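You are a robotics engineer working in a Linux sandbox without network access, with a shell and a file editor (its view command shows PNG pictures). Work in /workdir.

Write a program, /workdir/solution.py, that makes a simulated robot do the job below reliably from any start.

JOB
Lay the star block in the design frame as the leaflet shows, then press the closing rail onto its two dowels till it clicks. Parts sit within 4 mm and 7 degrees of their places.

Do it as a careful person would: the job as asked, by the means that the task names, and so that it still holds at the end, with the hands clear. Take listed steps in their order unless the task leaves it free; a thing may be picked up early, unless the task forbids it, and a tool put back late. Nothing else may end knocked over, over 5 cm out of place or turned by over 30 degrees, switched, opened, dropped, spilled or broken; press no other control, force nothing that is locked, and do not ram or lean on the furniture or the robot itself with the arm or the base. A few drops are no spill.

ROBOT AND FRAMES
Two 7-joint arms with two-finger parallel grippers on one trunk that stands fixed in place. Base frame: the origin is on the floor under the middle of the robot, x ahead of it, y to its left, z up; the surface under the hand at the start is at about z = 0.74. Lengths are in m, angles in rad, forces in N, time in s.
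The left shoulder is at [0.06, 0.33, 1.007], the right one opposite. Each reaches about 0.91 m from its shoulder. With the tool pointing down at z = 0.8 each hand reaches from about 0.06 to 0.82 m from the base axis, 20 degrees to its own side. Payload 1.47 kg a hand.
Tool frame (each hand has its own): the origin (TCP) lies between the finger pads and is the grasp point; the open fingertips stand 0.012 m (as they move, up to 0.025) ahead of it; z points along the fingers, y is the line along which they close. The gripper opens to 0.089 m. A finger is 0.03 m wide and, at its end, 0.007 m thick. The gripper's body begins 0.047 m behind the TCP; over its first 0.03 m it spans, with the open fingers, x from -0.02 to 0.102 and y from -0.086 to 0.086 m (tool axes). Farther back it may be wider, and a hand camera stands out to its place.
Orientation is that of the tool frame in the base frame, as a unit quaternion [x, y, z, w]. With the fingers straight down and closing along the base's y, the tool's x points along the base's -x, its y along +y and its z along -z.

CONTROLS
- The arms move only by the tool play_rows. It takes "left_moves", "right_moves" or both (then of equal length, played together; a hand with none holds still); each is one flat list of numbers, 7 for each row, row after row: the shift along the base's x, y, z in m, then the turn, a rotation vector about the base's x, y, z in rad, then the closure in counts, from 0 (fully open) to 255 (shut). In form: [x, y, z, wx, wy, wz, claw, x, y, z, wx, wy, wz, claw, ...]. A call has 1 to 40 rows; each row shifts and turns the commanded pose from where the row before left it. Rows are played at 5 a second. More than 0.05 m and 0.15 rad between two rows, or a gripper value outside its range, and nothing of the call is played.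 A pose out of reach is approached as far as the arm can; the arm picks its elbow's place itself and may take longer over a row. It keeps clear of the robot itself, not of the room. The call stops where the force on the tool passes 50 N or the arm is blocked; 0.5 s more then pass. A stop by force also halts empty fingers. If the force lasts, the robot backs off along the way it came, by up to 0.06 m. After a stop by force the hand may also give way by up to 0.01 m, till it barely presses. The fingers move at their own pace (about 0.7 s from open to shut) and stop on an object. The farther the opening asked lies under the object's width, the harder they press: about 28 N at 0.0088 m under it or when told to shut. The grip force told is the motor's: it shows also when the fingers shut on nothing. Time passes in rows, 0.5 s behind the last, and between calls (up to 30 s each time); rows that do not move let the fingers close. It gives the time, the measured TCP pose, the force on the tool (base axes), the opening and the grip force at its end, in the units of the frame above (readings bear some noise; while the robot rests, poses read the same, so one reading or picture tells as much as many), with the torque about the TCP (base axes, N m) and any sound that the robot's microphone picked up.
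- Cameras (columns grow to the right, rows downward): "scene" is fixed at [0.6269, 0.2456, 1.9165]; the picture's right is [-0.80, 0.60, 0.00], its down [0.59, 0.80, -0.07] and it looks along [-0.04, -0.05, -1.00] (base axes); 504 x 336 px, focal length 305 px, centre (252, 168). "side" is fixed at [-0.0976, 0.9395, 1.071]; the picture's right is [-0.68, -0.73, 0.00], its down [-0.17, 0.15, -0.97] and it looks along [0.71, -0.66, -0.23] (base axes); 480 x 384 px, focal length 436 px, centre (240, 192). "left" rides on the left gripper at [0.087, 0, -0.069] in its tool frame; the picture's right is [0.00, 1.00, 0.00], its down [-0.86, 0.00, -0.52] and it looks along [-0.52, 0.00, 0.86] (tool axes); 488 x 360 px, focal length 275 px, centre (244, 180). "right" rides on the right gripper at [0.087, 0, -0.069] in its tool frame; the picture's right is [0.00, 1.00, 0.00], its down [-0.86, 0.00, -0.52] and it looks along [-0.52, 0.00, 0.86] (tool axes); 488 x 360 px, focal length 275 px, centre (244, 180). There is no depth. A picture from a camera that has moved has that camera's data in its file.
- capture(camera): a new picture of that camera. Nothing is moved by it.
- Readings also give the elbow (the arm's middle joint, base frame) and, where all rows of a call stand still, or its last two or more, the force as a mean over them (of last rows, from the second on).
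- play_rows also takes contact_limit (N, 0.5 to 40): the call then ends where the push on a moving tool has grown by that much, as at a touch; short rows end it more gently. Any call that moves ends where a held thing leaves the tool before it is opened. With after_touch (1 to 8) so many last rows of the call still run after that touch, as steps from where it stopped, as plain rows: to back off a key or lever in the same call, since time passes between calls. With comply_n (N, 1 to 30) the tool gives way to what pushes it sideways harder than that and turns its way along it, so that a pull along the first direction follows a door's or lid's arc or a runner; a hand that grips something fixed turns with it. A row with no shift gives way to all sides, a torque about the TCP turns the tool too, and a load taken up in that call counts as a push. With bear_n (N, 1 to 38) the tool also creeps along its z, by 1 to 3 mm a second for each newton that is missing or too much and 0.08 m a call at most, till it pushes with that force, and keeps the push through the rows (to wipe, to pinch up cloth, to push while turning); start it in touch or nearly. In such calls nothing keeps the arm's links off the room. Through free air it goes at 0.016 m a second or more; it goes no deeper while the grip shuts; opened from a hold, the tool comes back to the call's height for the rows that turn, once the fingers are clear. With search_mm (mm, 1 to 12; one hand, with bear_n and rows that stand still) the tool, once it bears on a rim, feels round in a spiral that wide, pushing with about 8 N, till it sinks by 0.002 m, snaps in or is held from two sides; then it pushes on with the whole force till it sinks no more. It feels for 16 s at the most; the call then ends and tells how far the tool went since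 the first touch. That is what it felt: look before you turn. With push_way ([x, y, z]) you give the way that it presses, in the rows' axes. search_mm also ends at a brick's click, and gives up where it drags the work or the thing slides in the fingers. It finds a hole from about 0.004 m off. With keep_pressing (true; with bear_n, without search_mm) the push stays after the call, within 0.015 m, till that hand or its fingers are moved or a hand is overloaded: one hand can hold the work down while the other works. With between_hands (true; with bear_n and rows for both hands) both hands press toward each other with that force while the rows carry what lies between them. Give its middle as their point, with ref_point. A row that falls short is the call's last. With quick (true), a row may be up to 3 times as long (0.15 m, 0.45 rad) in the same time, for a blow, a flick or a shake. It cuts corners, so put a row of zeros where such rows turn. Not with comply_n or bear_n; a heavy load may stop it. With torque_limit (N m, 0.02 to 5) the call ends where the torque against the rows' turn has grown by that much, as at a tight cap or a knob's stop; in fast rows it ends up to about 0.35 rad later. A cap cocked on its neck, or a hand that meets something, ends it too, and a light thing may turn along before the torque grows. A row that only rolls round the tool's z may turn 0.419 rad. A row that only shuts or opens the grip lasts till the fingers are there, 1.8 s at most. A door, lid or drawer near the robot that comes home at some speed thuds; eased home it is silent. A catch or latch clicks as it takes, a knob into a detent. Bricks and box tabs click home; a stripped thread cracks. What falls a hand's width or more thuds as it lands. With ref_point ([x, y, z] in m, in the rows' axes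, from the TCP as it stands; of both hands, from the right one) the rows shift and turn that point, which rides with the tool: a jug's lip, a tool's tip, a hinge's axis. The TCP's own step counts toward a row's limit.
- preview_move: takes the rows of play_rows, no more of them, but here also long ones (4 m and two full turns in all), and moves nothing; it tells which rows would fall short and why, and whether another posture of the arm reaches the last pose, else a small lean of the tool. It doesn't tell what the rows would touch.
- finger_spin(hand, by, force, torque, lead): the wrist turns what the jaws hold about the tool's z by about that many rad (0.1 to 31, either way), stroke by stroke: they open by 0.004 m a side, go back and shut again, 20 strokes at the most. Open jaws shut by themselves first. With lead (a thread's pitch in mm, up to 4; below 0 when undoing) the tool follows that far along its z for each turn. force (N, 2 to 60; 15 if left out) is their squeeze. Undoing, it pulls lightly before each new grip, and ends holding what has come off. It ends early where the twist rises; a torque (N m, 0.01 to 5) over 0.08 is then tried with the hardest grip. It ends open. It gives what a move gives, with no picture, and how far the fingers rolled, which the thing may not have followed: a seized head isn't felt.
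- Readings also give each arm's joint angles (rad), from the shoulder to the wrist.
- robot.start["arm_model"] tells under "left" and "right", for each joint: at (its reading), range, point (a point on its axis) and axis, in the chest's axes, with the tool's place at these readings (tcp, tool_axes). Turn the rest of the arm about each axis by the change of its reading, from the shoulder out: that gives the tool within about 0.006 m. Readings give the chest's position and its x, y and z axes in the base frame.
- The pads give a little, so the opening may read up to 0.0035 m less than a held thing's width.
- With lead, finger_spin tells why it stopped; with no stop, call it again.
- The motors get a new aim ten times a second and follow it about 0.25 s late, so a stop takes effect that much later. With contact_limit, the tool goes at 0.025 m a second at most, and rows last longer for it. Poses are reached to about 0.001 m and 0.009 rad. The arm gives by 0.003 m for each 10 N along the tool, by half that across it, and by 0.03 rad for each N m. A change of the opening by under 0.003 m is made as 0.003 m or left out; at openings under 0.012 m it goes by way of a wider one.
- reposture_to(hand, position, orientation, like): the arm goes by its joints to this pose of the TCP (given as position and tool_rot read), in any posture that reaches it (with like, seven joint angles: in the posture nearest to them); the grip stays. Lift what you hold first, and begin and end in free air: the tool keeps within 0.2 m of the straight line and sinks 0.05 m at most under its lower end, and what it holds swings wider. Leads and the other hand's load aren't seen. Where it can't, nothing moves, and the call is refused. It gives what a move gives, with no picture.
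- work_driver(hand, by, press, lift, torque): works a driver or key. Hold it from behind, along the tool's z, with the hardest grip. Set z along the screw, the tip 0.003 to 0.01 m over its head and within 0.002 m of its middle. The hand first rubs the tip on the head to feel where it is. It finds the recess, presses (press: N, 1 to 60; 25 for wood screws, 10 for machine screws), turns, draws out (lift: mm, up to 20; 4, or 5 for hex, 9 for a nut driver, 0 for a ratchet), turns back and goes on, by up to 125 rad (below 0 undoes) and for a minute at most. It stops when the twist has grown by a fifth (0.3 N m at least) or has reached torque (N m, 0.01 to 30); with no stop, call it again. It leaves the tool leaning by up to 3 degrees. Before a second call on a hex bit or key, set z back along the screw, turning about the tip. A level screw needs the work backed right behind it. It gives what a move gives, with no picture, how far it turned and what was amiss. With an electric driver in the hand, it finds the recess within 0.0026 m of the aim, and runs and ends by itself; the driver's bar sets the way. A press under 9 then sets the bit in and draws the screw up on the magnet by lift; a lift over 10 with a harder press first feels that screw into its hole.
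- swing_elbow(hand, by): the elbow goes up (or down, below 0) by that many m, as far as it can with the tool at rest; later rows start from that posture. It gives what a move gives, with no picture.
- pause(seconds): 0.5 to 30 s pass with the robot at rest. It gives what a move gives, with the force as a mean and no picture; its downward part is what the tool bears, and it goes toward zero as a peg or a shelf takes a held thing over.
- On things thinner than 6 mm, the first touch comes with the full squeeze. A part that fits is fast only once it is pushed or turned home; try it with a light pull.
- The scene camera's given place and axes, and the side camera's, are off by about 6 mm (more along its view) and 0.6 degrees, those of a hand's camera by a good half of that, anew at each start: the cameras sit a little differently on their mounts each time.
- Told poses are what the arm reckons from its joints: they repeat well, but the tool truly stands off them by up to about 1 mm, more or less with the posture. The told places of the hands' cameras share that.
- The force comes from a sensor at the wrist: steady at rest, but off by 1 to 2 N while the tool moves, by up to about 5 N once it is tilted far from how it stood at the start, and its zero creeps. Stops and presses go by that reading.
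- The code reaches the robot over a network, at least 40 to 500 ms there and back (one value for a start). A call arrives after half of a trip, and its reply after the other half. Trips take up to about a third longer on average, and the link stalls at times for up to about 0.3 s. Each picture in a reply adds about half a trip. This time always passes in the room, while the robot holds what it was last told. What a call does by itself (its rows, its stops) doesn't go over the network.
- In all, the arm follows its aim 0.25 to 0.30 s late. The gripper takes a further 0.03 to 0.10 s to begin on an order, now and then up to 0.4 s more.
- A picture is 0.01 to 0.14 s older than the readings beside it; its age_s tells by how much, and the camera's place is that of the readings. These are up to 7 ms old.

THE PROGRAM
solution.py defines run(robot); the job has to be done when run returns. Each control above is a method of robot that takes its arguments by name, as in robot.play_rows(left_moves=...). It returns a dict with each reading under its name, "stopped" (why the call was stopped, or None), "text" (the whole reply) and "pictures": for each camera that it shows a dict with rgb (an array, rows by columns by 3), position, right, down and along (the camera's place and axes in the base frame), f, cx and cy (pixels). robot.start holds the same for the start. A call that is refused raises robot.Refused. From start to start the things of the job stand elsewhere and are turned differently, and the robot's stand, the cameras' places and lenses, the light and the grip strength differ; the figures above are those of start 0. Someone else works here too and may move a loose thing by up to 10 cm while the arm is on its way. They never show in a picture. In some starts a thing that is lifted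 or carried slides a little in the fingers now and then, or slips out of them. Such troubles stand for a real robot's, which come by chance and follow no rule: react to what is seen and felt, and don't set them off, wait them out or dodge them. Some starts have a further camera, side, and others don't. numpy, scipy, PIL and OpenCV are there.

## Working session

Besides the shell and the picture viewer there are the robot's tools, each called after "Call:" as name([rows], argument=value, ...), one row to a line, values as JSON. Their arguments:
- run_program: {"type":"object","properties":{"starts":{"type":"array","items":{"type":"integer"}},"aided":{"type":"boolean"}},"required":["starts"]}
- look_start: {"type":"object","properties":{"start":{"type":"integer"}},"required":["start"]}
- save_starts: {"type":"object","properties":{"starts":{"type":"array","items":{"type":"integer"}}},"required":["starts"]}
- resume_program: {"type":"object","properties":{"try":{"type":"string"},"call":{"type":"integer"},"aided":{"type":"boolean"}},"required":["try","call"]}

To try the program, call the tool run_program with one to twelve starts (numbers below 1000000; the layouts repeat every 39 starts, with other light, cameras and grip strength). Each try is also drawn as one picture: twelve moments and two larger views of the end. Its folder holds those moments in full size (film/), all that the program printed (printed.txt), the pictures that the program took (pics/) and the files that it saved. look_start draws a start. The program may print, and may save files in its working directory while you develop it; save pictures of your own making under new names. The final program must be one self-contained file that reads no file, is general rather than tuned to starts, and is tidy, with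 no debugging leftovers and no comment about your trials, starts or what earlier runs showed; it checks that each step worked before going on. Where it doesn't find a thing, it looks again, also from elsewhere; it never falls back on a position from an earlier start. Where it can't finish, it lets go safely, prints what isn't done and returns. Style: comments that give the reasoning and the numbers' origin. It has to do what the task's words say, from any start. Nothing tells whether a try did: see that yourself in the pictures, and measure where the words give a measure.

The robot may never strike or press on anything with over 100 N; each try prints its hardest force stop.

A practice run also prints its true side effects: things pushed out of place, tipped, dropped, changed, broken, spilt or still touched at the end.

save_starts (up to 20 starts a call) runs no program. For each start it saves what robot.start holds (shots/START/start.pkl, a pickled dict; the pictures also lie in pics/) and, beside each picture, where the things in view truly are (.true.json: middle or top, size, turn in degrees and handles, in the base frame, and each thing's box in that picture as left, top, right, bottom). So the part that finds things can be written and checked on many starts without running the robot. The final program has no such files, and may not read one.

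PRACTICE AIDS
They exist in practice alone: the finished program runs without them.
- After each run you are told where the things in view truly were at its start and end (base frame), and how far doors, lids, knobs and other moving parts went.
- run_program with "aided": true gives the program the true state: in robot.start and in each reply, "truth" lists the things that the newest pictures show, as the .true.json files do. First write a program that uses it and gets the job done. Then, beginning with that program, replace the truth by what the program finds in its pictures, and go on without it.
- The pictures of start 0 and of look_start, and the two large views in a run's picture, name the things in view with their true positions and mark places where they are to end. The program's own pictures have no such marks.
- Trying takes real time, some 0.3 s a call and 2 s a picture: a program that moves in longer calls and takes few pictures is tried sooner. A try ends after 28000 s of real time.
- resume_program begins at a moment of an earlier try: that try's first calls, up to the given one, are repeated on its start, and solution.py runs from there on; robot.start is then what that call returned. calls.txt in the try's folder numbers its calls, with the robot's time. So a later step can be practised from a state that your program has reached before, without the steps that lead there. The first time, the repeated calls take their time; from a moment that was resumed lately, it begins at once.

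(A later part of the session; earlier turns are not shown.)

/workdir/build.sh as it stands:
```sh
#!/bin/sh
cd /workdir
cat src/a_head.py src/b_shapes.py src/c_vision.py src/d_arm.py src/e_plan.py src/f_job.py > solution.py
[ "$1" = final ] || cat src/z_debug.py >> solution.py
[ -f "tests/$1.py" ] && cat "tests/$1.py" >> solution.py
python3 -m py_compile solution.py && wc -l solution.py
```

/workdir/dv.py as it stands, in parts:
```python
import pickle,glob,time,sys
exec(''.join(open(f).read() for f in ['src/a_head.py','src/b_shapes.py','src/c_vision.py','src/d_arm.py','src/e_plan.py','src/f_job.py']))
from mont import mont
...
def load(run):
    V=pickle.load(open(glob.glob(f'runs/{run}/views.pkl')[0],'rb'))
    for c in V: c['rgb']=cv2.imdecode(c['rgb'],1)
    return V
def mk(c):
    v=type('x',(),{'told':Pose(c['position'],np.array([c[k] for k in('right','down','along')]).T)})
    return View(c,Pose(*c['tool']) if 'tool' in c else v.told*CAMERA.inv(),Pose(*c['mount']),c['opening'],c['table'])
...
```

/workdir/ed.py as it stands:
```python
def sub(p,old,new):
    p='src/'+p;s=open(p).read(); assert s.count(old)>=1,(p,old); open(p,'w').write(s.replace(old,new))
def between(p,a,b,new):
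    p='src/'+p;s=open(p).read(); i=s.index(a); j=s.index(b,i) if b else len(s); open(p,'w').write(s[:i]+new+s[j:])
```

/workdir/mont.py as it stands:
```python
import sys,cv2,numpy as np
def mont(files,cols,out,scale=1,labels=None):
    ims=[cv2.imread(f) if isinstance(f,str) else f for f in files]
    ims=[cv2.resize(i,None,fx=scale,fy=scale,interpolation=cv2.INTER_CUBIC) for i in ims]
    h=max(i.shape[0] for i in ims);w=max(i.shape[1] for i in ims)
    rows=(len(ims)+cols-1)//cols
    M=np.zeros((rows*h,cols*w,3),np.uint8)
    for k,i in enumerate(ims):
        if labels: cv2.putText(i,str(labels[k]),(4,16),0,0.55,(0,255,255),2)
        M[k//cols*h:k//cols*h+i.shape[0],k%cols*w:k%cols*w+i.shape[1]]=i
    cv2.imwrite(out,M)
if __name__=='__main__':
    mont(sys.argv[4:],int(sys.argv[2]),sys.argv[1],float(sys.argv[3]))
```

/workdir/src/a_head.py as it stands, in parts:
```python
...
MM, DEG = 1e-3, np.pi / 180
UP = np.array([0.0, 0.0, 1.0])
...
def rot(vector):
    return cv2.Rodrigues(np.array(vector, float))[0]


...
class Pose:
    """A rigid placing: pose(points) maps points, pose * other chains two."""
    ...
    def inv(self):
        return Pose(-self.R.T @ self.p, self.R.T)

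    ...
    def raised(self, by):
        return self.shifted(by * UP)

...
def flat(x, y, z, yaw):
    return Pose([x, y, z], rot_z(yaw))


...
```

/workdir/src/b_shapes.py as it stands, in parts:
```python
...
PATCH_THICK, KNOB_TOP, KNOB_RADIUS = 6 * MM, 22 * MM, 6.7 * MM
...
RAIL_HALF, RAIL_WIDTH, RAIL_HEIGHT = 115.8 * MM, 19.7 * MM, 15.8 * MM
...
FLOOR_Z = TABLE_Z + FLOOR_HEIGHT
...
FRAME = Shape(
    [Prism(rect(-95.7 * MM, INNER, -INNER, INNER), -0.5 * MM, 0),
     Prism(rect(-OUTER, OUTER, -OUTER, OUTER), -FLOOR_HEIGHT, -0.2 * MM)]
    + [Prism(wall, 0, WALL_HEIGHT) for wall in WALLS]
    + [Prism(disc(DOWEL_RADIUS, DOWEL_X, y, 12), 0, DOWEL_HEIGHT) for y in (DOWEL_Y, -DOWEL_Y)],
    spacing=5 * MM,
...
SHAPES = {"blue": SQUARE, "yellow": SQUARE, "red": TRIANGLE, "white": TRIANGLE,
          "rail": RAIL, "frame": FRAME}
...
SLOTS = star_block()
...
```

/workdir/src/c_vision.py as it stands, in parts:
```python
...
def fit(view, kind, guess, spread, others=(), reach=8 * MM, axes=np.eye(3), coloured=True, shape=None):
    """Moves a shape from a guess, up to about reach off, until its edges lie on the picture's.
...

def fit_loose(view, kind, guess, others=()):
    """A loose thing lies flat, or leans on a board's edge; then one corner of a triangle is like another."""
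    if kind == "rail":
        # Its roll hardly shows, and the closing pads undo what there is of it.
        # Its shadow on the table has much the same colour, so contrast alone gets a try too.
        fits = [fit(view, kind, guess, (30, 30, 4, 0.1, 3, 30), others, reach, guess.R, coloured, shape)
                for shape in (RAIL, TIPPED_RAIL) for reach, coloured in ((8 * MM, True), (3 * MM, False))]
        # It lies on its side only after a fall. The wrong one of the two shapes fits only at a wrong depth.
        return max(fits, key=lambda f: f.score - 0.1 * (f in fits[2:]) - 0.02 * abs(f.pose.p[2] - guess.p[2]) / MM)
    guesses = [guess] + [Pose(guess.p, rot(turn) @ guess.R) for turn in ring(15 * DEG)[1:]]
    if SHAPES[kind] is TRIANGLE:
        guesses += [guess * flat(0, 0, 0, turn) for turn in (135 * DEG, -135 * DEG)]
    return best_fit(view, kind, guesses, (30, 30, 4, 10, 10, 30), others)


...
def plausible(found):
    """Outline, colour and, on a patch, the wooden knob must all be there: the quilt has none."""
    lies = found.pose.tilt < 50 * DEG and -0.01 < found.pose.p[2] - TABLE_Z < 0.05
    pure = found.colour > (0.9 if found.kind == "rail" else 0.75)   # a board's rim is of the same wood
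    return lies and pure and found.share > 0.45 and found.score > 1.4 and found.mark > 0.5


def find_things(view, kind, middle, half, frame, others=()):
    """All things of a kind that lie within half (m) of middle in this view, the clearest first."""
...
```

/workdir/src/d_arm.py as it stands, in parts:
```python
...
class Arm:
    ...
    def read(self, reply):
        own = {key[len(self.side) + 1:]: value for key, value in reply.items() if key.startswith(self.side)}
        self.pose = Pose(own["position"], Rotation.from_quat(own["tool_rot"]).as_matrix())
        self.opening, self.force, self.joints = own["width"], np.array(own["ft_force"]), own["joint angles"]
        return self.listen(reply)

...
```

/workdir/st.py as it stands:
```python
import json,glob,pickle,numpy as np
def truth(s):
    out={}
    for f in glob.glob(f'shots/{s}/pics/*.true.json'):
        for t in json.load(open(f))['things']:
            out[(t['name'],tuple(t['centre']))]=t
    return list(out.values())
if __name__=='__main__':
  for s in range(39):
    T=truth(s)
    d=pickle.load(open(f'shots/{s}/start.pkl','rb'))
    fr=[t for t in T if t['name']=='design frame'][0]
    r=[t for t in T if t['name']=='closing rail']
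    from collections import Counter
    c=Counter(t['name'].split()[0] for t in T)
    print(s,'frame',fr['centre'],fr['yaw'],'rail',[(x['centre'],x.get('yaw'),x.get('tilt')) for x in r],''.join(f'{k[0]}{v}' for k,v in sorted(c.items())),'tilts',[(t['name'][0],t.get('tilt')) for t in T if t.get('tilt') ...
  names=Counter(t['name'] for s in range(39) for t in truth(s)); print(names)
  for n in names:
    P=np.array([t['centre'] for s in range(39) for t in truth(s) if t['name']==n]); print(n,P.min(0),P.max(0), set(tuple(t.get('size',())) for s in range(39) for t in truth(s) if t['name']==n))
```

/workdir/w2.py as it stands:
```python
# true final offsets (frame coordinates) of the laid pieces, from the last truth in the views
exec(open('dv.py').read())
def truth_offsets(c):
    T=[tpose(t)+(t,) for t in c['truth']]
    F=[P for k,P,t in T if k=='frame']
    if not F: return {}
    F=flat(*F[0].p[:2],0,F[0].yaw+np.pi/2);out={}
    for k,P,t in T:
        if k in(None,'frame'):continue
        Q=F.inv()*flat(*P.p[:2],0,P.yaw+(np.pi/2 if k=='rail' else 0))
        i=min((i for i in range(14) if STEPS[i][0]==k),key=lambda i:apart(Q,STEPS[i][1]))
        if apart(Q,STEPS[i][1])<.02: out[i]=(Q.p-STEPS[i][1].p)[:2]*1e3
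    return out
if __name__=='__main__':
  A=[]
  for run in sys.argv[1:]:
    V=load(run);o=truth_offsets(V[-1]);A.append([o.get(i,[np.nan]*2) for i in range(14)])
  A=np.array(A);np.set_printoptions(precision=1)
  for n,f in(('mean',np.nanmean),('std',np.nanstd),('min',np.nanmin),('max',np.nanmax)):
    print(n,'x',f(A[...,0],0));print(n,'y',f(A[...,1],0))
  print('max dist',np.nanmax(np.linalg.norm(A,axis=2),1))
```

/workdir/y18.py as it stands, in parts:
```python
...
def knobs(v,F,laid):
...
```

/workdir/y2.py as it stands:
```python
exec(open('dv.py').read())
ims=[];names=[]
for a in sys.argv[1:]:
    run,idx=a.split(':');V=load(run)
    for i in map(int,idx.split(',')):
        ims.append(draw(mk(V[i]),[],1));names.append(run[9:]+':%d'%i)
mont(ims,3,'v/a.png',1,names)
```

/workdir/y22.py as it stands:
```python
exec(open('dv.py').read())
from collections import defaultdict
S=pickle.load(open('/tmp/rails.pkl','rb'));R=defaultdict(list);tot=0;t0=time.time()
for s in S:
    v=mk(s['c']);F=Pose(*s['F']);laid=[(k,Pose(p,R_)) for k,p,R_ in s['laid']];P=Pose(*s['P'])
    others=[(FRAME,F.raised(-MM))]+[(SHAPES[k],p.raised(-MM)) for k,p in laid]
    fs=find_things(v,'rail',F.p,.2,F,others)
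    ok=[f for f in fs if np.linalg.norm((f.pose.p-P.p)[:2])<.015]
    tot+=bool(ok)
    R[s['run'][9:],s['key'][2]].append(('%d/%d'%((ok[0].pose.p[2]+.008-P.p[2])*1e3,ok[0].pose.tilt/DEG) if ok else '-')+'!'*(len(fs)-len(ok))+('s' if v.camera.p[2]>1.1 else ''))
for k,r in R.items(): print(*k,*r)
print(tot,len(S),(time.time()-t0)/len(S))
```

```bash
cd /workdir; sed -n 820,972p runs/032_start49/log.txt | cut -c1-200
```

```text
 707.2   feel free [ 0.8 -0.3  0.5] F [-0.3  0.3  0.8] w 35.6
 708.7   grip w 20.1 [-0.2  0.3  0.9]
 710.0   move left [675.4 393.2 826.5] y89.7 t0.3 err [0.2 0.1 0.8] 0.3 w 20.1
 710.0   look 128 left
 710.0      fit_held rail [674.  355.9 793.9] y89.6 t0.4 sup 0.92 out 1.00 col 0.99 mark 1.00 share 0.66 n 36
 716.0   move left [479.2  77.8 826.3] y-88.2 t0.5 err [0.1 0.6 0. ] 0.2 w 20.1
 716.0 FAULT drop over the frame
 718.6   grip w 0.0 [-0.1  0.2  0.8]
 718.6 SETBACK injected drop
 718.6 FREE
 721.5   move left [479.6  78.  916.3] y-88.1 t0.4 err [-0.2 -0.3  0.6] 0.0 w 5.9
 721.5   look 129 left
 721.5      find_things [rail [494.7 120.8 779.1] y97.9 t2.1 sup 0.64 out 0.89 col 0.99 mark 0.86 share 0.61 n 46]
 721.5 INSPECT
 728.2   move left [506.9  89.7 923.1] y-28.3 t20.0 err [-0.4 -0.1 -0.3] 0.2 w 88.4
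 728.2   look 130 left
 728.2      fit frame [535.1  73.7 760. ] y1.7 t0.2 sup 0.83 out 0.00 col 0.00 mark 0.00 share 0.00 n 240
 728.2      find_frame frame [535.1  73.7 760. ] y1.7 t0.2 sup 0.82 out 0.00 col 0.00 mark 0.00 share 0.00 n 245
 728.2      fit frame [535.1  73.7 760. ] y1.7 t0.2 sup 0.83 out 0.00 col 0.00 mark 0.00 share 0.00 n 231
 728.2      fit frame [535.1  73.7 760. ] y1.7 t0.2 sup 0.83 out 0.00 col 0.00 mark 0.00 share 0.00 n 231
 728.2      fit blue [596.5 140.  760.3] y1.7 t0.5 sup 0.91 out 0.95 col 0.94 mark 1.00 share 1.00 n 78
 728.2   CHECK 0 True [-0.2  0.9  0. ] y-0.0 t0.0
 728.2      fit blue [599.6  11.8 761.1] y1.6 t0.2 sup 0.93 out 0.95 col 0.94 mark 1.00 share 0.99 n 88
 728.2   CHECK 1 True [-1.  -0.2  0. ] y-0.1 t0.0
 728.2      fit white [611.9  90.  760.1] y-178.3 t0.1 sup 0.92 out 0.99 col 0.99 mark 1.00 share 1.00 n 85
 728.2   CHECK 2 True [-0.5 -0.9  0. ] y0.0 t0.0
 728.2      fit red [586.5  62.3 759.9] y1.9 t0.5 sup 0.93 out 1.00 col 0.99 mark 1.00 share 1.00 n 81
 728.2   CHECK 3 True [0.6 0.3 0. ] y0.2 t0.0
 728.2      fit red [547.7 124.5 760.3] y92.4 t0.7 sup 0.77 out 1.00 col 0.99 mark 1.00 share 1.00 n 85
 728.2   CHECK 4 True [-0. -1.  0.] y0.7 t0.0
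 728.2      fit white [520.3 149.4 760.1] y-88.6 t0.3 sup 0.81 out 0.85 col 0.96 mark 1.00 share 1.00 n 87
 728.2   CHECK 5 True [0.6 0.6 0. ] y-0.3 t0.0
 728.2      fit white [550.6  -2.9 759.7] y92.0 t0.3 sup 0.87 out 0.96 col 0.99 mark 1.00 share 1.00 n 71
 728.2   CHECK 6 True [-0.2 -0.   0. ] y0.3 t0.0
 728.2      fit red [524.7  22.  760. ] y-88.4 t0.6 sup 0.79 out 0.73 col 0.74 mark 1.00 share 1.00 n 81
 728.2   CHECK 7 True [0.8 1.2 0. ] y-0.1 t0.0
 728.2      fit yellow [535.4  73.  759.9] y1.7 t0.4 sup 0.75 out 0.71 col 0.88 mark 1.00 share 1.00 n 92
 728.2   CHECK 8 True [ 0.3 -0.7  0. ] y0.0 t0.0
 728.2      fit blue [469.8 136.3 760. ] y1.2 t0.5 sup 0.72 out 0.71 col 0.48 mark 1.00 share 1.00 n 84
 728.2   CHECK 9 False 
 728.2      fit blue [473.7   7.4 759.8] y1.8 t0.3 sup 0.86 out 0.74 col 0.75 mark 1.00 share 1.00 n 87
 728.2   CHECK 10 True [ 0.2 -0.8  0. ] y0.1 t0.0
 728.2      fit red [485.7  86.2 760. ] y-177.1 t0.5 sup 0.48 out 0.55 col 0.36 mark 1.00 share 1.00 n 85
 728.2   CHECK 11 False 
 728.2      fit white [459.1  57.7 759.9] y1.6 t0.5 sup 0.84 out 0.80 col 0.92 mark 1.00 share 1.00 n 87
 728.2   CHECK 12 True [ 0.3 -0.5  0. ] y-0.1 t0.0
 732.6   move left [511.4  50.6 923.1] y41.7 t20.0 err [ 0.4  0.4 -0.6] 0.1 w 88.4
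 732.6   look 131 left
 732.6      fit frame [534.9  73.8 760.1] y1.8 t0.2 sup 0.77 out 0.00 col 0.00 mark 0.00 share 0.00 n 235
 732.6      find_frame frame [534.8  73.8 760. ] y1.8 t0.4 sup 0.80 out 0.00 col 0.00 mark 0.00 share 0.00 n 236
 732.6      fit frame [534.8  73.8 760.1] y1.8 t0.3 sup 0.79 out 0.00 col 0.00 mark 0.00 share 0.00 n 235
 732.6      fit frame [534.7  73.8 760.1] y1.8 t0.4 sup 0.79 out 0.00 col 0.00 mark 0.00 share 0.00 n 235
 732.6      fit blue [469.4 136.2 759.7] y1.6 t0.5 sup 0.66 out 0.66 col 0.49 mark 1.00 share 1.00 n 88
 732.6   CHECK 9 False 
 732.6      fit red [485.5  86.3 759.8] y-177.0 t0.3 sup 0.46 out 0.56 col 0.35 mark 1.00 share 1.00 n 85
 732.6   CHECK 11 False 
 738.6   move left [541.4 106.9 923.1] y-98.3 t20.0 err [-1.   0.4 -0.5] 0.3 w 88.4
 738.6   look 132 left
 738.6      fit frame [535.4  73.9 759.7] y1.7 t0.1 sup 0.81 out 0.00 col 0.00 mark 0.00 share 0.00 n 254
 738.6      find_frame frame [535.2  73.9 759.7] y1.7 t0.3 sup 0.83 out 0.00 col 0.00 mark 0.00 share 0.00 n 228
 738.6      fit frame [535.2  73.9 759.7] y1.7 t0.2 sup 0.84 out 0.00 col 0.00 mark 0.00 share 0.00 n 235
 738.6      fit frame [535.2  73.9 759.6] y1.7 t0.3 sup 0.84 out 0.00 col 0.00 mark 0.00 share 0.00 n 235
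 738.6      fit blue [470.1 136.5 759.6] y0.8 t0.3 sup 0.67 out 0.54 col 0.51 mark 1.00 share 1.00 n 83
 738.6   CHECK 9 False 
 738.6      fit red [481.9  87.4 759.3] y-175.9 t0.3 sup 0.45 out 0.44 col 0.50 mark 0.80 share 1.00 n 85
 738.6   CHECK 11 False 
 738.6 LAY 9 blue loose r
 744.0   move left [499.6  85.8 903.5] y-82.1 t2.1 err [-0.3 -0.5  0.4] 0.4 w 36.3
 744.0   look 133 left
 744.0 SETBACK no blue part is to be seen within reach
 744.0 FREE
 749.4   move left [ 384.9  183.9 1073.8] y-24.2 t31.0 err [ 0.4  0.3 -0. ] 0.4 w 0.0
 749.4   look 134 left
 752.4   move left [ 464.   498.2 1073.8] y22.6 t31.0 err [-0.3  0.9 -0.3] 0.4 w 0.0
 752.4   look 135 left
 755.5   move left [ 677.7  330.  1073.8] y0.0 t31.0 err [ 0.7 -1.1 -0.1] 0.2 w 0.0
 755.5   look 136 left
 755.5   park left  [-2.  -0.2  1.9  1.8  0.4  0.7 -0.2]
 759.0   move left [ 330.  560. 1050.] y40.4 t0.0 err [-0.4  0.1 -0.4] 0.3 w 0.0
 763.3   move right [ 378.1 -298.2 1073.8] y5.7 t31.0 err [-0.2  0.8 -0.4] 0.3 w 0.0
 763.3   look 137 right
 766.5   move right [ 708.2 -259.  1073.8] y6.3 t31.0 err [ 0.4 -0.6  0.7] 0.4 w 0.0
 766.5   look 138 right
 766.5      find_frame frame [534.1  73.1 760.1] y1.8 t0.4 sup 0.73 out 0.00 col 0.03 mark 0.00 share 0.18 n 252
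 766.5      find_frame frame [531.3  73.7 758.1] y1.8 t0.3 sup 0.66 out 0.00 col 0.02 mark 0.00 share 0.12 n 214
 766.5      find_frame frame [545.6  79.2 753. ] y1.9 t0.1 sup 0.47 out 0.00 col 0.11 mark 0.00 share 0.02 n 138
 766.5      find_frame frame [535.8  78.8 756.3] y1.7 t0.1 sup 0.61 out 0.00 col 0.00 mark 0.00 share 0.03 n 134
 766.5      find_things [rail [497.4 124.9 759.3] y100.4 t10.1 sup 0.85 out 0.86 col 1.00 mark 0.84 share 0.79 n 54]
 766.5      find_things [red [546.6 128.  761.8] y91.1 t7.1 sup 0.73 out 0.88 col 0.83 mark 0.81 share 0.76 n 71]
 766.5      find_things [rail [485.7 109.3 761.2] y96.8 t0.3 sup 0.61 out 0.91 col 0.99 mark 0.80 share 0.74 n 66]
 766.5 SURVEY frame [536.9  73.4 758.8] y1.7 t0.0 leaflet [751.   41.9 739.8] y1.7 t0.0 r
 766.5 INSPECT
 766.5   park right  [-2.1 -0.4  2.   1.7  0.5  0.8 -0.3]
 800.1   move right [ 330. -560. 1050.] y-40.4 t0.0 err [-0.5  0.1 -0.3] 0.2 w 0.0
 805.3   move left [507.   89.5 923.1] y-28.3 t20.0 err [-0.8 -0.6 -0.3] 0.3 w 88.8
 805.3   look 139 left
 805.3      fit frame [535.   73.6 760.2] y1.7 t0.1 sup 0.84 out 0.00 col 0.00 mark 0.00 share 0.00 n 229
 805.3      find_frame frame [534.9  73.5 760.2] y1.7 t0.2 sup 0.83 out 0.00 col 0.00 mark 0.00 share 0.00 n 246
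 805.3      fit frame [534.9  73.5 760.2] y1.7 t0.2 sup 0.85 out 0.00 col 0.00 mark 0.00 share 0.00 n 238
 805.3      fit frame [534.9  73.5 760.2] y1.7 t0.2 sup 0.85 out 0.00 col 0.00 mark 0.00 share 0.00 n 235
 805.3      fit blue [596.4 139.9 760.4] y1.7 t0.4 sup 0.93 out 1.00 col 0.94 mark 1.00 share 1.00 n 78
 805.3   CHECK 0 True [-0.2  1.   0. ] y0.0 t0.0
 805.3      fit blue [599.4  11.6 761.1] y1.5 t0.3 sup 0.93 out 0.97 col 0.94 mark 1.00 share 0.99 n 88
 805.3   CHECK 1 True [-0.9 -0.1  0. ] y-0.1 t0.0
 805.3      fit white [611.7  89.8 760.2] y-178.3 t0.2 sup 0.94 out 0.98 col 0.99 mark 1.00 share 1.00 n 85
 805.3   CHECK 2 True [-0.5 -0.9  0. ] y0.1 t0.0
 805.3      fit red [586.3  62.2 760.1] y1.9 t0.5 sup 0.94 out 1.00 col 0.99 mark 1.00 share 1.00 n 81
 805.3   CHECK 3 True [0.6 0.3 0. ] y0.2 t0.0
 805.3      fit red [547.5 124.3 760.5] y92.1 t1.0 sup 0.80 out 1.00 col 0.99 mark 1.00 share 1.00 n 85
 805.3   CHECK 4 True [-0. -1.  0.] y0.4 t0.0
 805.3      fit white [520.2 149.2 760.3] y-88.8 t0.5 sup 0.80 out 0.85 col 0.96 mark 1.00 share 1.00 n 87
 805.3   CHECK 5 True [0.6 0.7 0. ] y-0.5 t0.0
 805.3      fit white [550.5  -3.1 759.8] y91.8 t0.1 sup 0.92 out 0.98 col 0.99 mark 1.00 share 1.00 n 84
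 805.3   CHECK 6 True [-0.3 -0.2  0. ] y0.1 t0.0
 805.3      fit red [524.4  21.8 760.2] y-88.3 t0.4 sup 0.78 out 0.75 col 0.75 mark 1.00 share 1.00 n 84
 805.3   CHECK 7 True [0.9 1.2 0. ] y0.0 t0.0
 805.3      fit yellow [535.3  72.8 759.8] y1.8 t0.3 sup 0.76 out 0.71 col 0.88 mark 1.00 share 1.00 n 92
 805.3   CHECK 8 True [ 0.4 -0.7  0. ] y0.1 t0.0
 805.3      fit blue [469.7 135.9 760.1] y1.7 t0.7 sup 0.74 out 0.67 col 0.48 mark 1.00 share 1.00 n 98
 805.3   CHECK 9 False 
 805.3      fit blue [473.5   7.2 759.9] y1.9 t0.3 sup 0.86 out 0.75 col 0.76 mark 1.00 share 1.00 n 85
 805.3   CHECK 10 True [ 0.3 -0.8  0. ] y0.2 t0.0
 805.3      fit red [485.8  86.5 760. ] y-175.9 t0.3 sup 0.46 out 0.39 col 0.35 mark 1.00 share 1.00 n 85
 805.3   CHECK 11 False 
 805.3      fit white [459.   57.6 760. ] y1.7 t0.7 sup 0.84 out 0.79 col 0.92 mark 1.00 share 1.00 n 87
 805.3   CHECK 12 True [ 0.4 -0.5  0. ] y-0.0 t0.0
 809.7   move left [511.2  50.4 923.1] y41.7 t20.0 err [ 0.2  0.7 -0.6] 0.5 w 88.8
 809.7   look 140 left
 809.7      fit frame [535.   74.  760.2] y1.7 t0.1 sup 0.77 out 0.00 col 0.00 mark 0.00 share 0.00 n 250
 809.7      find_frame frame [534.7  73.9 760.2] y1.8 t0.3 sup 0.80 out 0.00 col 0.00 mark 0.00 share 0.00 n 237
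 809.7      fit frame [535.   74.  760.3] y1.7 t0.2 sup 0.80 out 0.00 col 0.00 mark 0.00 share 0.00 n 236
 809.7      fit frame [534.8  74.  760.3] y1.8 t0.4 sup 0.77 out 0.00 col 0.00 mark 0.00 share 0.00 n 240
 809.7      fit blue [469.6 136.3 760. ] y1.5 t0.5 sup 0.69 out 0.68 col 0.48 mark 1.00 share 1.00 n 96
 809.7   CHECK 9 False 
 809.7      fit red [485.5  86.3 760.2] y-177.3 t0.5 sup 0.48 out 0.58 col 0.36 mark 1.00 share 1.00 n 85
 809.7   CHECK 11 False 
 815.7   move left [541.5 107.1 923.1] y-98.3 t20.0 err [ 1.1 -0.1  0.1] 0.4 w 88.8
 815.7   look 141 left
 815.7      fit frame [535.1  73.8 759.8] y1.7 t0.1 sup 0.78 out 0.00 col 0.00 mark 0.00 share 0.00 n 231
 815.7      find_frame frame [535.1  73.8 759.7] y1.7 t0.2 sup 0.80 out 0.00 col 0.00 mark 0.00 share 0.00 n 233
 815.7      fit frame [535.1  73.8 759.8] y1.7 t0.2 sup 0.81 out 0.00 col 0.00 mark 0.00 share 0.00 n 233
 815.7      fit frame [535.   73.7 759.8] y1.7 t0.2 sup 0.81 out 0.00 col 0.00 mark 0.00 share 0.00 n 233
 815.7      fit blue [470.  136.4 759.6] y1.4 t0.4 sup 0.82 out 0.58 col 0.51 mark 1.00 share 0.99 n 76
 815.7   CHECK 9 False 
 815.7      fit red [484.8  86.2 759.5] y-178.6 t0.5 sup 0.65 out 0.56 col 0.45 mark 1.00 share 1.00 n 85
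 815.7   CHECK 11 False 
 815.7 LAY 9 blue loose r
 815.7   park left  [-0.5  0.3  0.9  2.   0.2  0.9 -1.5]
 823.6   move left [ 330.  560. 1050.] y40.4 t0.0 err [-0.2  0.3 -1. ] 0.1 w 88.8
 828.4   move right [480.9 149.6 884. ] y96.8 t0.3 err [-0.  -0.1  0.3] 0.2 w 36.0
 828.4   look 142 right
 828.4 SETBACK no blue part is to be seen within reach
 828.4 FREE
```

```bash
cd /workdir; python3 y2.py 032_start49:129,130,131,132,133,142
```

```text
(no output)
```

View /workdir/v/a.png

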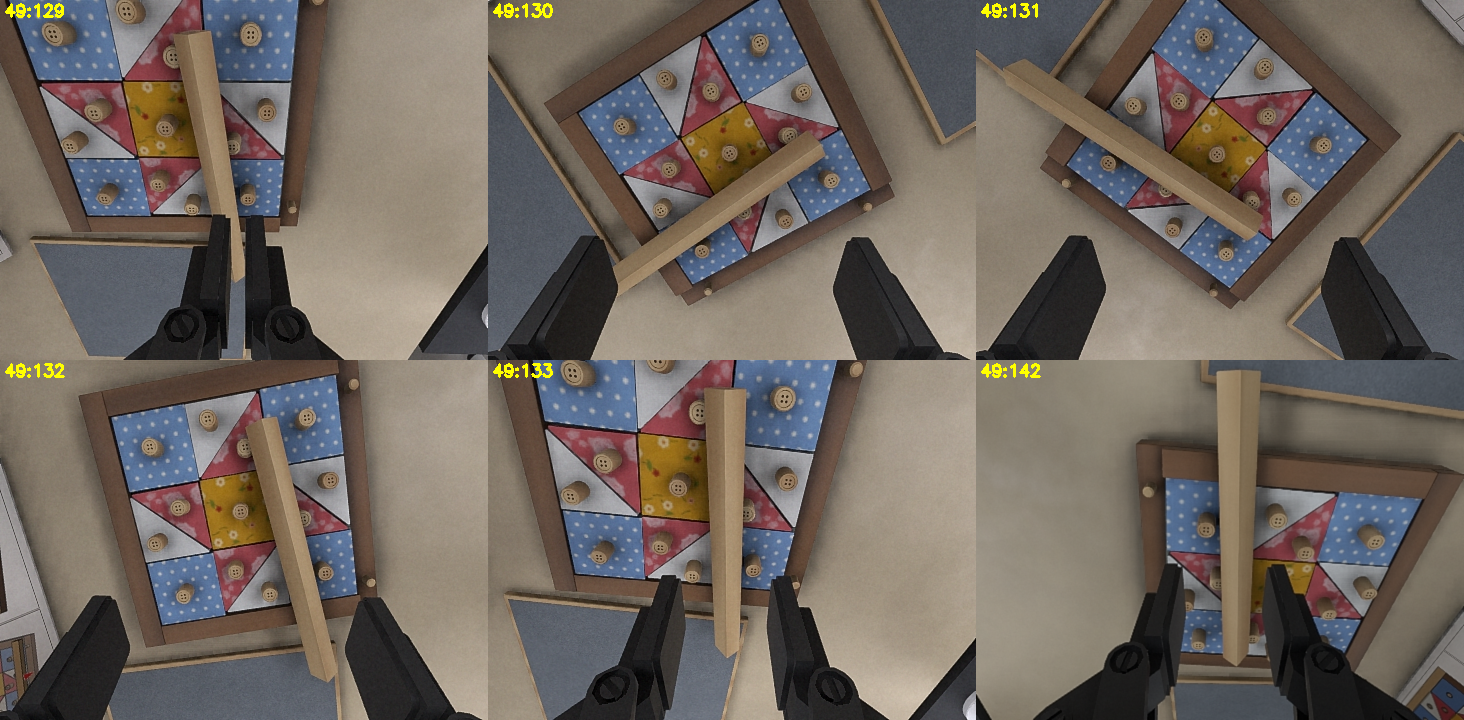

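```bash
cd /workdir; cat > z1.py <<'E'
exec(open('dv.py').read())
V=load('032_start49')
F=flat(.535,.0737,.760,1.7*DEG)
others=[(FRAME,F.raised(-MM))]+[(SHAPES[k],F*p.raised(-MM)) for k,p in SLOTS]
for i in (129,130,131,132,133,134,139,140,141,142):
    v=mk(V[i]); print(i,[ (t['centre'],t['yaw']) for t in V[i]['truth'] if 'rail' in t['name']])
    g=flat(.495,.12,.776,98*DEG)
    axis=Pose(RAIL_HEIGHT/2*UP)
    for roll in (0,-45,-30,30,45):
        turn=axis*Pose(R=rot([roll*DEG,0,0]))*axis.inv()
        fs=[fit(v,'rail',g*turn,(30,30,4,0.1,3,30),others,r,g.R,c) for r,c in ((8*MM,True),(3*MM,False))]
        f=max(fs,key=lambda f:f.score); f.pose=f.pose*turn.inv()
        print('   ',roll,f,plausible(f))
E
python3 z1.py
```

```text
129 [([0.495, 0.12, 0.784], 98.0)]
    0 rail [495.6 121.8 775.2] y98.0 t1.4 sup 0.75 out 0.87 col 1.00 mark 1.00 share 0.61 n 44 True
    -45 rail [496.1 122.8 768.1] y98.6 t2.1 sup 0.85 out 1.00 col 0.99 mark 1.00 share 0.70 n 60 True
    -30 rail [495.7 122.3 773.3] y98.1 t0.1 sup 0.75 out 0.96 col 1.00 mark 1.00 share 0.67 n 62 True
    30 rail [496.5 122.9 767.6] y98.3 t1.3 sup 0.62 out 1.00 col 1.00 mark 1.00 share 0.58 n 62 True
    45 rail [495.9 122.4 772.2] y98.1 t0.1 sup 0.67 out 0.98 col 1.00 mark 1.00 share 0.58 n 59 True
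130 [([0.495, 0.12, 0.784], 98.0)]
    0 rail [498.1 125.1 791.3] y98.2 t3.5 sup 0.61 out 0.89 col 1.00 mark 1.00 share 0.82 n 76 False
    -45 rail [496.5 122.8 785.7] y97.8 t2.2 sup 0.90 out 0.88 col 1.00 mark 1.00 share 0.87 n 82 True
    -30 rail [495.1 120.6 776.8] y97.6 t1.6 sup 0.74 out 0.92 col 1.00 mark 1.00 share 0.89 n 85 True
    30 rail [497.1 124.1 788.4] y97.8 t2.1 sup 0.71 out 0.88 col 1.00 mark 1.00 share 0.82 n 82 True
    45 rail [495.1 121.3 777.3] y97.6 t1.9 sup 0.68 out 0.90 col 1.00 mark 1.00 share 0.87 n 85 True
131 [([0.495, 0.12, 0.784], 98.0)]
    0 rail [496.6 125.1 786. ] y99.3 t6.9 sup 0.48 out 0.76 col 0.99 mark 0.41 share 1.00 n 95 False
    -45 rail [496.  123.6 784.3] y98.4 t4.0 sup 0.82 out 0.83 col 1.00 mark 0.80 share 1.00 n 100 True
    -30 rail [495.2 120.5 777.7] y97.7 t1.6 sup 0.73 out 0.86 col 1.00 mark 0.70 share 1.00 n 100 True
    30 rail [495.9 124.5 784.1] y99.3 t7.7 sup 0.54 out 0.84 col 1.00 mark 0.70 share 1.00 n 100 False
    45 rail [495.2 121.2 777.6] y98.1 t3.0 sup 0.67 out 0.89 col 1.00 mark 1.00 share 1.00 n 100 True
132 [([0.495, 0.12, 0.784], 98.0)]
    0 rail [493.6 120.5 775.4] y97.5 t0.4 sup 0.80 out 0.46 col 1.00 mark 0.80 share 1.00 n 70 False
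    -45 rail [495.  121.3 778.2] y97.8 t2.4 sup 0.86 out 0.84 col 1.00 mark 0.87 share 1.00 n 100 True
    -30 rail [495.2 120.8 775.7] y97.7 t1.0 sup 0.69 out 0.84 col 1.00 mark 0.70 share 1.00 n 100 True
    30 rail [495.2 121.9 779.6] y98.0 t3.8 sup 0.65 out 0.80 col 1.00 mark 0.71 share 1.00 n 100 True
    45 rail [495.1 121.1 774.8] y97.7 t1.7 sup 0.70 out 0.89 col 1.00 mark 1.00 share 1.00 n 100 True
133 [([0.495, 0.12, 0.784], 98.0)]
    0 rail [493.9 120.1 788.3] y98.4 t8.3 sup 0.48 out 0.66 col 1.00 mark 1.00 share 1.00 n 75 False
    -45 rail [494.7 121.3 774. ] y98.0 t0.4 sup 0.83 out 0.78 col 1.00 mark 0.93 share 1.00 n 99 True
    -30 rail [495.1 121.5 774.8] y97.8 t1.1 sup 0.66 out 0.81 col 1.00 mark 0.82 share 1.00 n 100 True
    30 rail [494.8 121.3 774. ] y97.8 t1.8 sup 0.63 out 0.88 col 1.00 mark 1.00 share 1.00 n 99 True
    45 rail [495.1 121.4 774.1] y97.8 t1.6 sup 0.66 out 0.84 col 1.00 mark 1.00 share 1.00 n 100 True
134 [([0.495, 0.12, 0.784], 98.0)]
    0 rail [494.3 119.7 778.2] y98.1 t0.9 sup 0.83 out 0.86 col 1.00 mark 0.82 share 1.00 n 70 True
    -45 rail [493.6 120.  776.8] y98.2 t2.2 sup 0.78 out 0.83 col 0.93 mark 0.90 share 1.00 n 100 True
    -30 rail [494.2 120.1 777.1] y97.9 t2.2 sup 0.69 out 0.90 col 0.99 mark 1.00 share 1.00 n 100 True
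    30 rail [494.6 120.2 774.3] y98.1 t2.2 sup 0.51 out 0.88 col 1.00 mark 0.90 share 1.00 n 99 False
    45 rail [495.  120.2 774.5] y97.9 t1.7 sup 0.76 out 0.90 col 0.99 mark 1.00 share 1.00 n 100 True
139 [([0.495, 0.12, 0.784], 98.0)]
    0 rail [497.9 125.  791.7] y98.2 t3.5 sup 0.62 out 0.86 col 1.00 mark 1.00 share 0.82 n 76 False
    -45 rail [496.3 122.6 785.6] y97.9 t2.3 sup 0.92 out 0.89 col 1.00 mark 1.00 share 0.87 n 82 True
    -30 rail [494.8 120.4 776.7] y97.6 t1.6 sup 0.75 out 0.92 col 1.00 mark 1.00 share 0.89 n 85 True
    30 rail [496.9 124.  788.8] y97.8 t2.5 sup 0.71 out 0.89 col 1.00 mark 1.00 share 0.82 n 82 True
    45 rail [494.9 121.  777.3] y97.7 t2.0 sup 0.68 out 0.93 col 1.00 mark 1.00 share 0.87 n 85 True
140 [([0.495, 0.12, 0.784], 98.0)]
    0 rail [496.1 126.  785.2] y99.6 t7.9 sup 0.48 out 0.80 col 1.00 mark 0.70 share 1.00 n 94 False
    -45 rail [495.9 123.9 784.1] y98.4 t4.3 sup 0.83 out 0.83 col 1.00 mark 0.80 share 1.00 n 100 True
    -30 rail [495.1 120.5 777.2] y97.6 t1.5 sup 0.72 out 0.86 col 1.00 mark 0.78 share 1.00 n 100 True
    30 rail [495.6 124.9 783.8] y99.2 t7.6 sup 0.54 out 0.83 col 1.00 mark 0.70 share 1.00 n 100 False
    45 rail [495.  121.2 777.4] y98.0 t2.6 sup 0.69 out 0.89 col 1.00 mark 1.00 share 1.00 n 100 True
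141 [([0.495, 0.12, 0.784], 98.0)]
    0 rail [493.5 120.5 775.1] y97.6 t0.9 sup 0.80 out 0.46 col 1.00 mark 0.80 share 1.00 n 70 False
    -45 rail [495.1 121.2 778.6] y97.9 t2.9 sup 0.84 out 0.83 col 1.00 mark 0.87 share 1.00 n 100 True
    -30 rail [495.2 120.5 775.9] y97.7 t1.0 sup 0.68 out 0.86 col 1.00 mark 0.74 share 1.00 n 100 True
    30 rail [495.3 121.8 780.2] y98.1 t4.1 sup 0.63 out 0.83 col 1.00 mark 0.70 share 1.00 n 100 True
    45 rail [495.2 120.9 775.6] y97.8 t2.1 sup 0.68 out 0.89 col 1.00 mark 1.00 share 1.00 n 100 True
142 [([0.495, 0.12, 0.784], 98.0)]
    0 rail [495.  121.  792.4] y98.5 t3.3 sup 0.56 out 0.79 col 0.99 mark 0.90 share 1.00 n 70 False
    -45 rail [496.  119.8 772.7] y97.7 t4.9 sup 0.82 out 0.87 col 0.99 mark 0.90 share 1.00 n 100 True
    -30 rail [496.3 120.  774.6] y97.8 t3.6 sup 0.70 out 0.84 col 1.00 mark 0.80 share 1.00 n 100 True
    30 rail [496.2 119.8 772.2] y97.8 t4.1 sup 0.64 out 0.86 col 1.00 mark 0.73 share 1.00 n 99 True
    45 rail [496.4 119.9 773.2] y97.9 t3.5 sup 0.66 out 0.84 col 1.00 mark 0.91 share 1.00 n 100 True
```

```bash
cd /workdir; cp -r src src_bak33; cat > /tmp/p.py <<'E'
import sys; sys.path.insert(0,'/workdir')
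from ed import *
sub('c_vision.py','''def fit_loose(view, kind, guess, others=()):
    """A loose thing lies flat, or leans on a board's edge; then one corner of a triangle is like another."""
    if kind == "rail":
        # Its roll hardly shows, and the closing pads undo what there is of it.
        # Its shadow on the table has much the same colour, so contrast alone gets a try too.
        fits = [fit(view, kind, guess, (30, 30, 4, 0.1, 3, 30), others, reach, guess.R, coloured, shape)
                for shape in (RAIL, TIPPED_RAIL) for reach, coloured in ((8 * MM, True), (3 * MM, False))]
        # It lies on its side only after a fall. The wrong one of the two shapes fits only at a wrong depth.
        return max(fits, key=lambda f: f.score - 0.1 * (f in fits[2:]) - 0.02 * abs(f.pose.p[2] - guess.p[2]) / MM)
''','''def fit_rail(view, guess, others):
    """The pose that this gives has no roll, since the closing pads undo what there is of it."""
    def attempt(shape, roll, reach, coloured):
        turn = Pose(shape.top / 2 * UP) * Pose(R=rot([roll, 0, 0])) * Pose(-shape.top / 2 * UP)
        found = fit(view, "rail", guess * turn, (30, 30, 4, 0.1, 3, 30), others, reach, guess.R, coloured, shape)
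        found.pose = found.pose * turn.inv()
        return found

    # After a fall it may lie on its side, or on an edge between the knobs.
    attitudes = [(RAIL, 0), (TIPPED_RAIL, 0)] + [(RAIL, 45 * DEG)] * int(guess.p[2] > FLOOR_Z + PATCH_THICK)
    # Its shadow on the table has much the same colour, so contrast alone gets a try too.
    fits = [attempt(*attitude, *search) for attitude in attitudes for search in ((8 * MM, True), (3 * MM, False))]
    # Upright is likeliest, and a wrong attitude fits only at a wrong depth.
    return max(fits, key=lambda f: f.score - 0.1 * (f in fits[2:]) - 0.02 * abs(f.pose.p[2] - guess.p[2]) / MM)


def fit_loose(view, kind, guess, others=()):
    """A loose thing lies flat, or leans on a board's edge; then one corner of a triangle is like another."""
    if kind == "rail":
        return fit_rail(view, guess, others)
''')
E
python3 /tmp/p.py; cat > z2.py <<'E'
exec(open('dv.py').read())
V=load('032_start49')
F=flat(.535,.0737,.760,1.7*DEG)
others=[(FRAME,F.raised(-MM))]+[(SHAPES[k],F*p.raised(-MM)) for k,p in SLOTS]
for i in (129,130,131,132,133,134,135,136,137,138,139,140,141,142):
    v=mk(V[i]); print(i,find_things(v,'rail',F.p,.2,F,others))
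E
python3 z2.py; python3 y22.py
```

```text
129 [rail [494.7 120.9 779.1] y97.9 t2.2 sup 0.65 out 0.89 col 0.99 mark 0.86 share 0.61 n 46]
130 [rail [495.4 121.5 778.5] y97.6 t1.5 sup 0.68 out 0.90 col 1.00 mark 1.00 share 0.86 n 85]
131 [rail [495.2 121.5 778. ] y98.2 t3.3 sup 0.67 out 0.89 col 1.00 mark 1.00 share 1.00 n 100]
132 [rail [495.1 121.2 775.4] y97.8 t2.0 sup 0.70 out 0.89 col 1.00 mark 1.00 share 1.00 n 100]
133 [rail [495.1 121.3 774.5] y97.8 t1.7 sup 0.66 out 0.84 col 1.00 mark 1.00 share 1.00 n 100]
134 [rail [495.8 120.8 770. ] y97.8 t2.7 sup 0.74 out 0.91 col 1.00 mark 0.90 share 1.00 n 70]
135 []
136 [rail [488.1 111.6 764.3] y96.1 t0.1 sup 0.53 out 0.92 col 0.99 mark 0.80 share 0.71 n 48]
137 []
138 []
139 [rail [491.1 117.2 765.4] y97.2 t0.0 sup 0.53 out 0.89 col 1.00 mark 1.00 share 0.91 n 59]
140 [rail [495.1 121.5 777.9] y98.1 t3.1 sup 0.69 out 0.89 col 1.00 mark 1.00 share 1.00 n 100]
141 [rail [495.2 121.  776.1] y97.8 t2.3 sup 0.67 out 0.87 col 1.00 mark 1.00 share 1.00 n 100]
142 []
41 0.78 2/0 0/1 -2/1 2/0 1/1
45 0.78 3/0 0/1 -1/1 4/1 1/0
49 0.78 1/1 1/0 -1/1 -2/0 1/1 2/0
52 0.79 -9/1 - -9/2 -15/1 -!s -16/0s -9/0 5/5 - -1/6 2/5 0/1s
60 0.78 4/0 -3/1 -4/0 2/0 1/0
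62 0.78 - 0/2 -!
64 0.78 0/1 1/1 -7/0 1/2 1/0
68 0.77 0/6 0/10 -1/9 -s -3/9s 0/9s 0/10 1/3 -! 17/2s 1/10 -1/9s
46 53 0.7405735366749313
```

```bash
cd /workdir; ./build.sh final; awk 'length>120{print FILENAME": "FNR": "length}' src/[a-f]_*.py; python3 - <<'E'
import ast,re,collections
s=open('solution.py').read();t=ast.parse(s)
names=collections.Counter(re.findall(r'[A-Za-z_][A-Za-z_0-9]*',s))
for n in ast.walk(t):
    if isinstance(n,(ast.FunctionDef,ast.ClassDef)) and names[n.name]<2 and not n.name.startswith('__'): print('unused def',n.name)
    if isinstance(n,ast.Name) and isinstance(n.ctx,ast.Store) and names[n.id]<2: print('unused name',n.id,n.lineno)
    if isinstance(n,ast.Attribute) and isinstance(n.ctx,ast.Store):
        loads=[m for m in ast.walk(t) if isinstance(m,ast.Attribute) and m.attr==n.attr and isinstance(m.ctx,ast.Load)]
        if not loads: print('unused attr',n.attr,n.lineno)
for f in ast.walk(t):
    if isinstance(f,ast.FunctionDef):
        st={n.id for n in ast.walk(f) if isinstance(n,ast.Name) and isinstance(n.ctx,ast.Store)}|{a.arg for a in f.args.args}
        ld={n.id for n in ast.walk(f) if isinstance(n,ast.Name) and isinstance(n.ctx,ast.Load)}
        u=st-ld-{'_','self'}
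        if u: print('unused local',f.name,u)
E
python3 -m pyflakes solution.py 2>&1 | head; grep -n -i "start\b\|trial\|run " solution.py | head -30
```

```text
1670 solution.py
src/c_vision.py: 258: 121
src/e_plan.py: 21: 126
unused name LEAFLET_SLOPE 224
python3.13: No module named pyflakes
547:    """The frame's edges run side by side, so a fit must start within 3 mm; depths (mm) shift it along the view."""
805:        self.shoulder = np.add(robot.start["chest position"], robot.start["arm_model"][side]["point"][0])
814:        self.read(robot.start)
871:    def way(self, start, goal, step=0.045):
874:        twist = joint + wrap(self.twist(start) - joint)
875:        turn = self.twist(goal) - twist + wrap(self.bearing(goal.p) - self.bearing(start.p))
876:        lean = rotvec(rot_z(-turn) @ goal.R @ start.R.T)
877:        rows = int(max(np.linalg.norm(goal.p - start.p) / step, np.hypot(turn, np.linalg.norm(lean)) / 0.14)) + 1
878:        return [Pose(start.p + t * (goal.p - start.p), rot_z(t * turn) @ rot(t * lean) @ start.R)
1050:    best, limit = None, 25   # beyond that the hand would run into something
```

View /workdir/start0/pics/000_side.png

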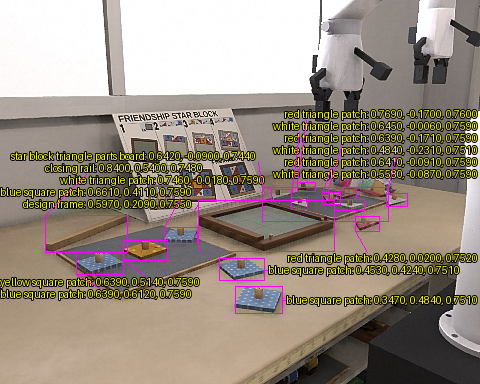

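```bash
cd /workdir; cat w3.py; ls shots | tr '\n' ' '; cat lf.py | head -40
```

```text
src=open('w2.py').read().split("if __name__")[0];exec(src)
import re
for run in sys.argv[1:]:
    V=load(run);o=truth_offsets(V[-1])
    first={};pre={};post={};rail=False
    for l in open(f'runs/{run}/log.txt'):
        if 'PICK rail' in l: rail=True
        m=re.search(r'CHECK (\d+) True \[([^\]]*)\] y(\S+)',l)
        if m:
            i=int(m[1]);v=(STEPS[i][1].R@np.array(m[2].split(),float))[:2];first.setdefault(i,v);(post if rail else pre)[i]=v
    f=lambda D,ids,k:np.mean([D[i][k] for i in ids if i in D])
    print(run[4:].ljust(8),'true x far/mid/near %4.1f %4.1f %4.1f'%tuple(f(o,ids,0) for ids in(range(4),range(4,9),range(9,13))),'| near',' '.join('%4.1f'%o[i][0] for i in range(9,13)),'| err first/pre/post x',' '.join('%4.1f'%(f(D,range(13),0)-f(o,range(13),0)) for D in(first,pre,post)),'y',' '.join('%4.1f'%(f(D,range(13),1)-f(o,range(13),1)) for D in(first,pre,post)),'rail x %.1f'%o[13][0])
0 1 10 11 12 13 14 15 16 17 18 19 2 20 21 22 23 24 25 26 27 28 29 3 30 31 32 33 34 35 36 37 38 4 5 6 7 8 9 from st import *
import cv2
from mont import mont
def proj(c,P):
    d=P-c['position']; z=d@c['along']
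    return np.stack([c['cx']+c['f']*(d@c['right'])/z,c['cy']+c['f']*(d@c['down'])/z],-1)
ims=[]
for s in range(39):
    d=pickle.load(open(f'shots/{s}/start.pkl','rb'))
    f=np.array([t for t in truth(s) if t['name']=='design frame'][0]['centre'])
    c=d['pictures']['scene']
    v,u=np.mgrid[0:180,0:300]
    t=(180-v)/180*0.22-0.04
    P=np.stack([f[0]+0.22+t*0.59,f[1]+0.14-u/300*0.40,0.74+t*0.81],-1)
    m=proj(c,P).astype(np.float32)
    ims.append(cv2.remap(c['rgb'][...,::-1].copy(),m[...,0],m[...,1],cv2.INTER_CUBIC))
mont(ims,6,'v/a.png',1.1,list(range(39)))
```

```bash
cd /workdir; python3 lf.py; cat w2.py | head -40
```

```text
# true final offsets (frame coordinates) of the laid pieces, from the last truth in the views
exec(open('dv.py').read())
def truth_offsets(c):
    T=[tpose(t)+(t,) for t in c['truth']]
    F=[P for k,P,t in T if k=='frame']
    if not F: return {}
    F=flat(*F[0].p[:2],0,F[0].yaw+np.pi/2);out={}
    for k,P,t in T:
        if k in(None,'frame'):continue
        Q=F.inv()*flat(*P.p[:2],0,P.yaw+(np.pi/2 if k=='rail' else 0))
        i=min((i for i in range(14) if STEPS[i][0]==k),key=lambda i:apart(Q,STEPS[i][1]))
        if apart(Q,STEPS[i][1])<.02: out[i]=(Q.p-STEPS[i][1].p)[:2]*1e3
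    return out
if __name__=='__main__':
  A=[]
  for run in sys.argv[1:]:
    V=load(run);o=truth_offsets(V[-1]);A.append([o.get(i,[np.nan]*2) for i in range(14)])
  A=np.array(A);np.set_printoptions(precision=1)
  for n,f in(('mean',np.nanmean),('std',np.nanstd),('min',np.nanmin),('max',np.nanmax)):
    print(n,'x',f(A[...,0],0));print(n,'y',f(A[...,1],0))
  print('max dist',np.nanmax(np.linalg.norm(A,axis=2),1))
```

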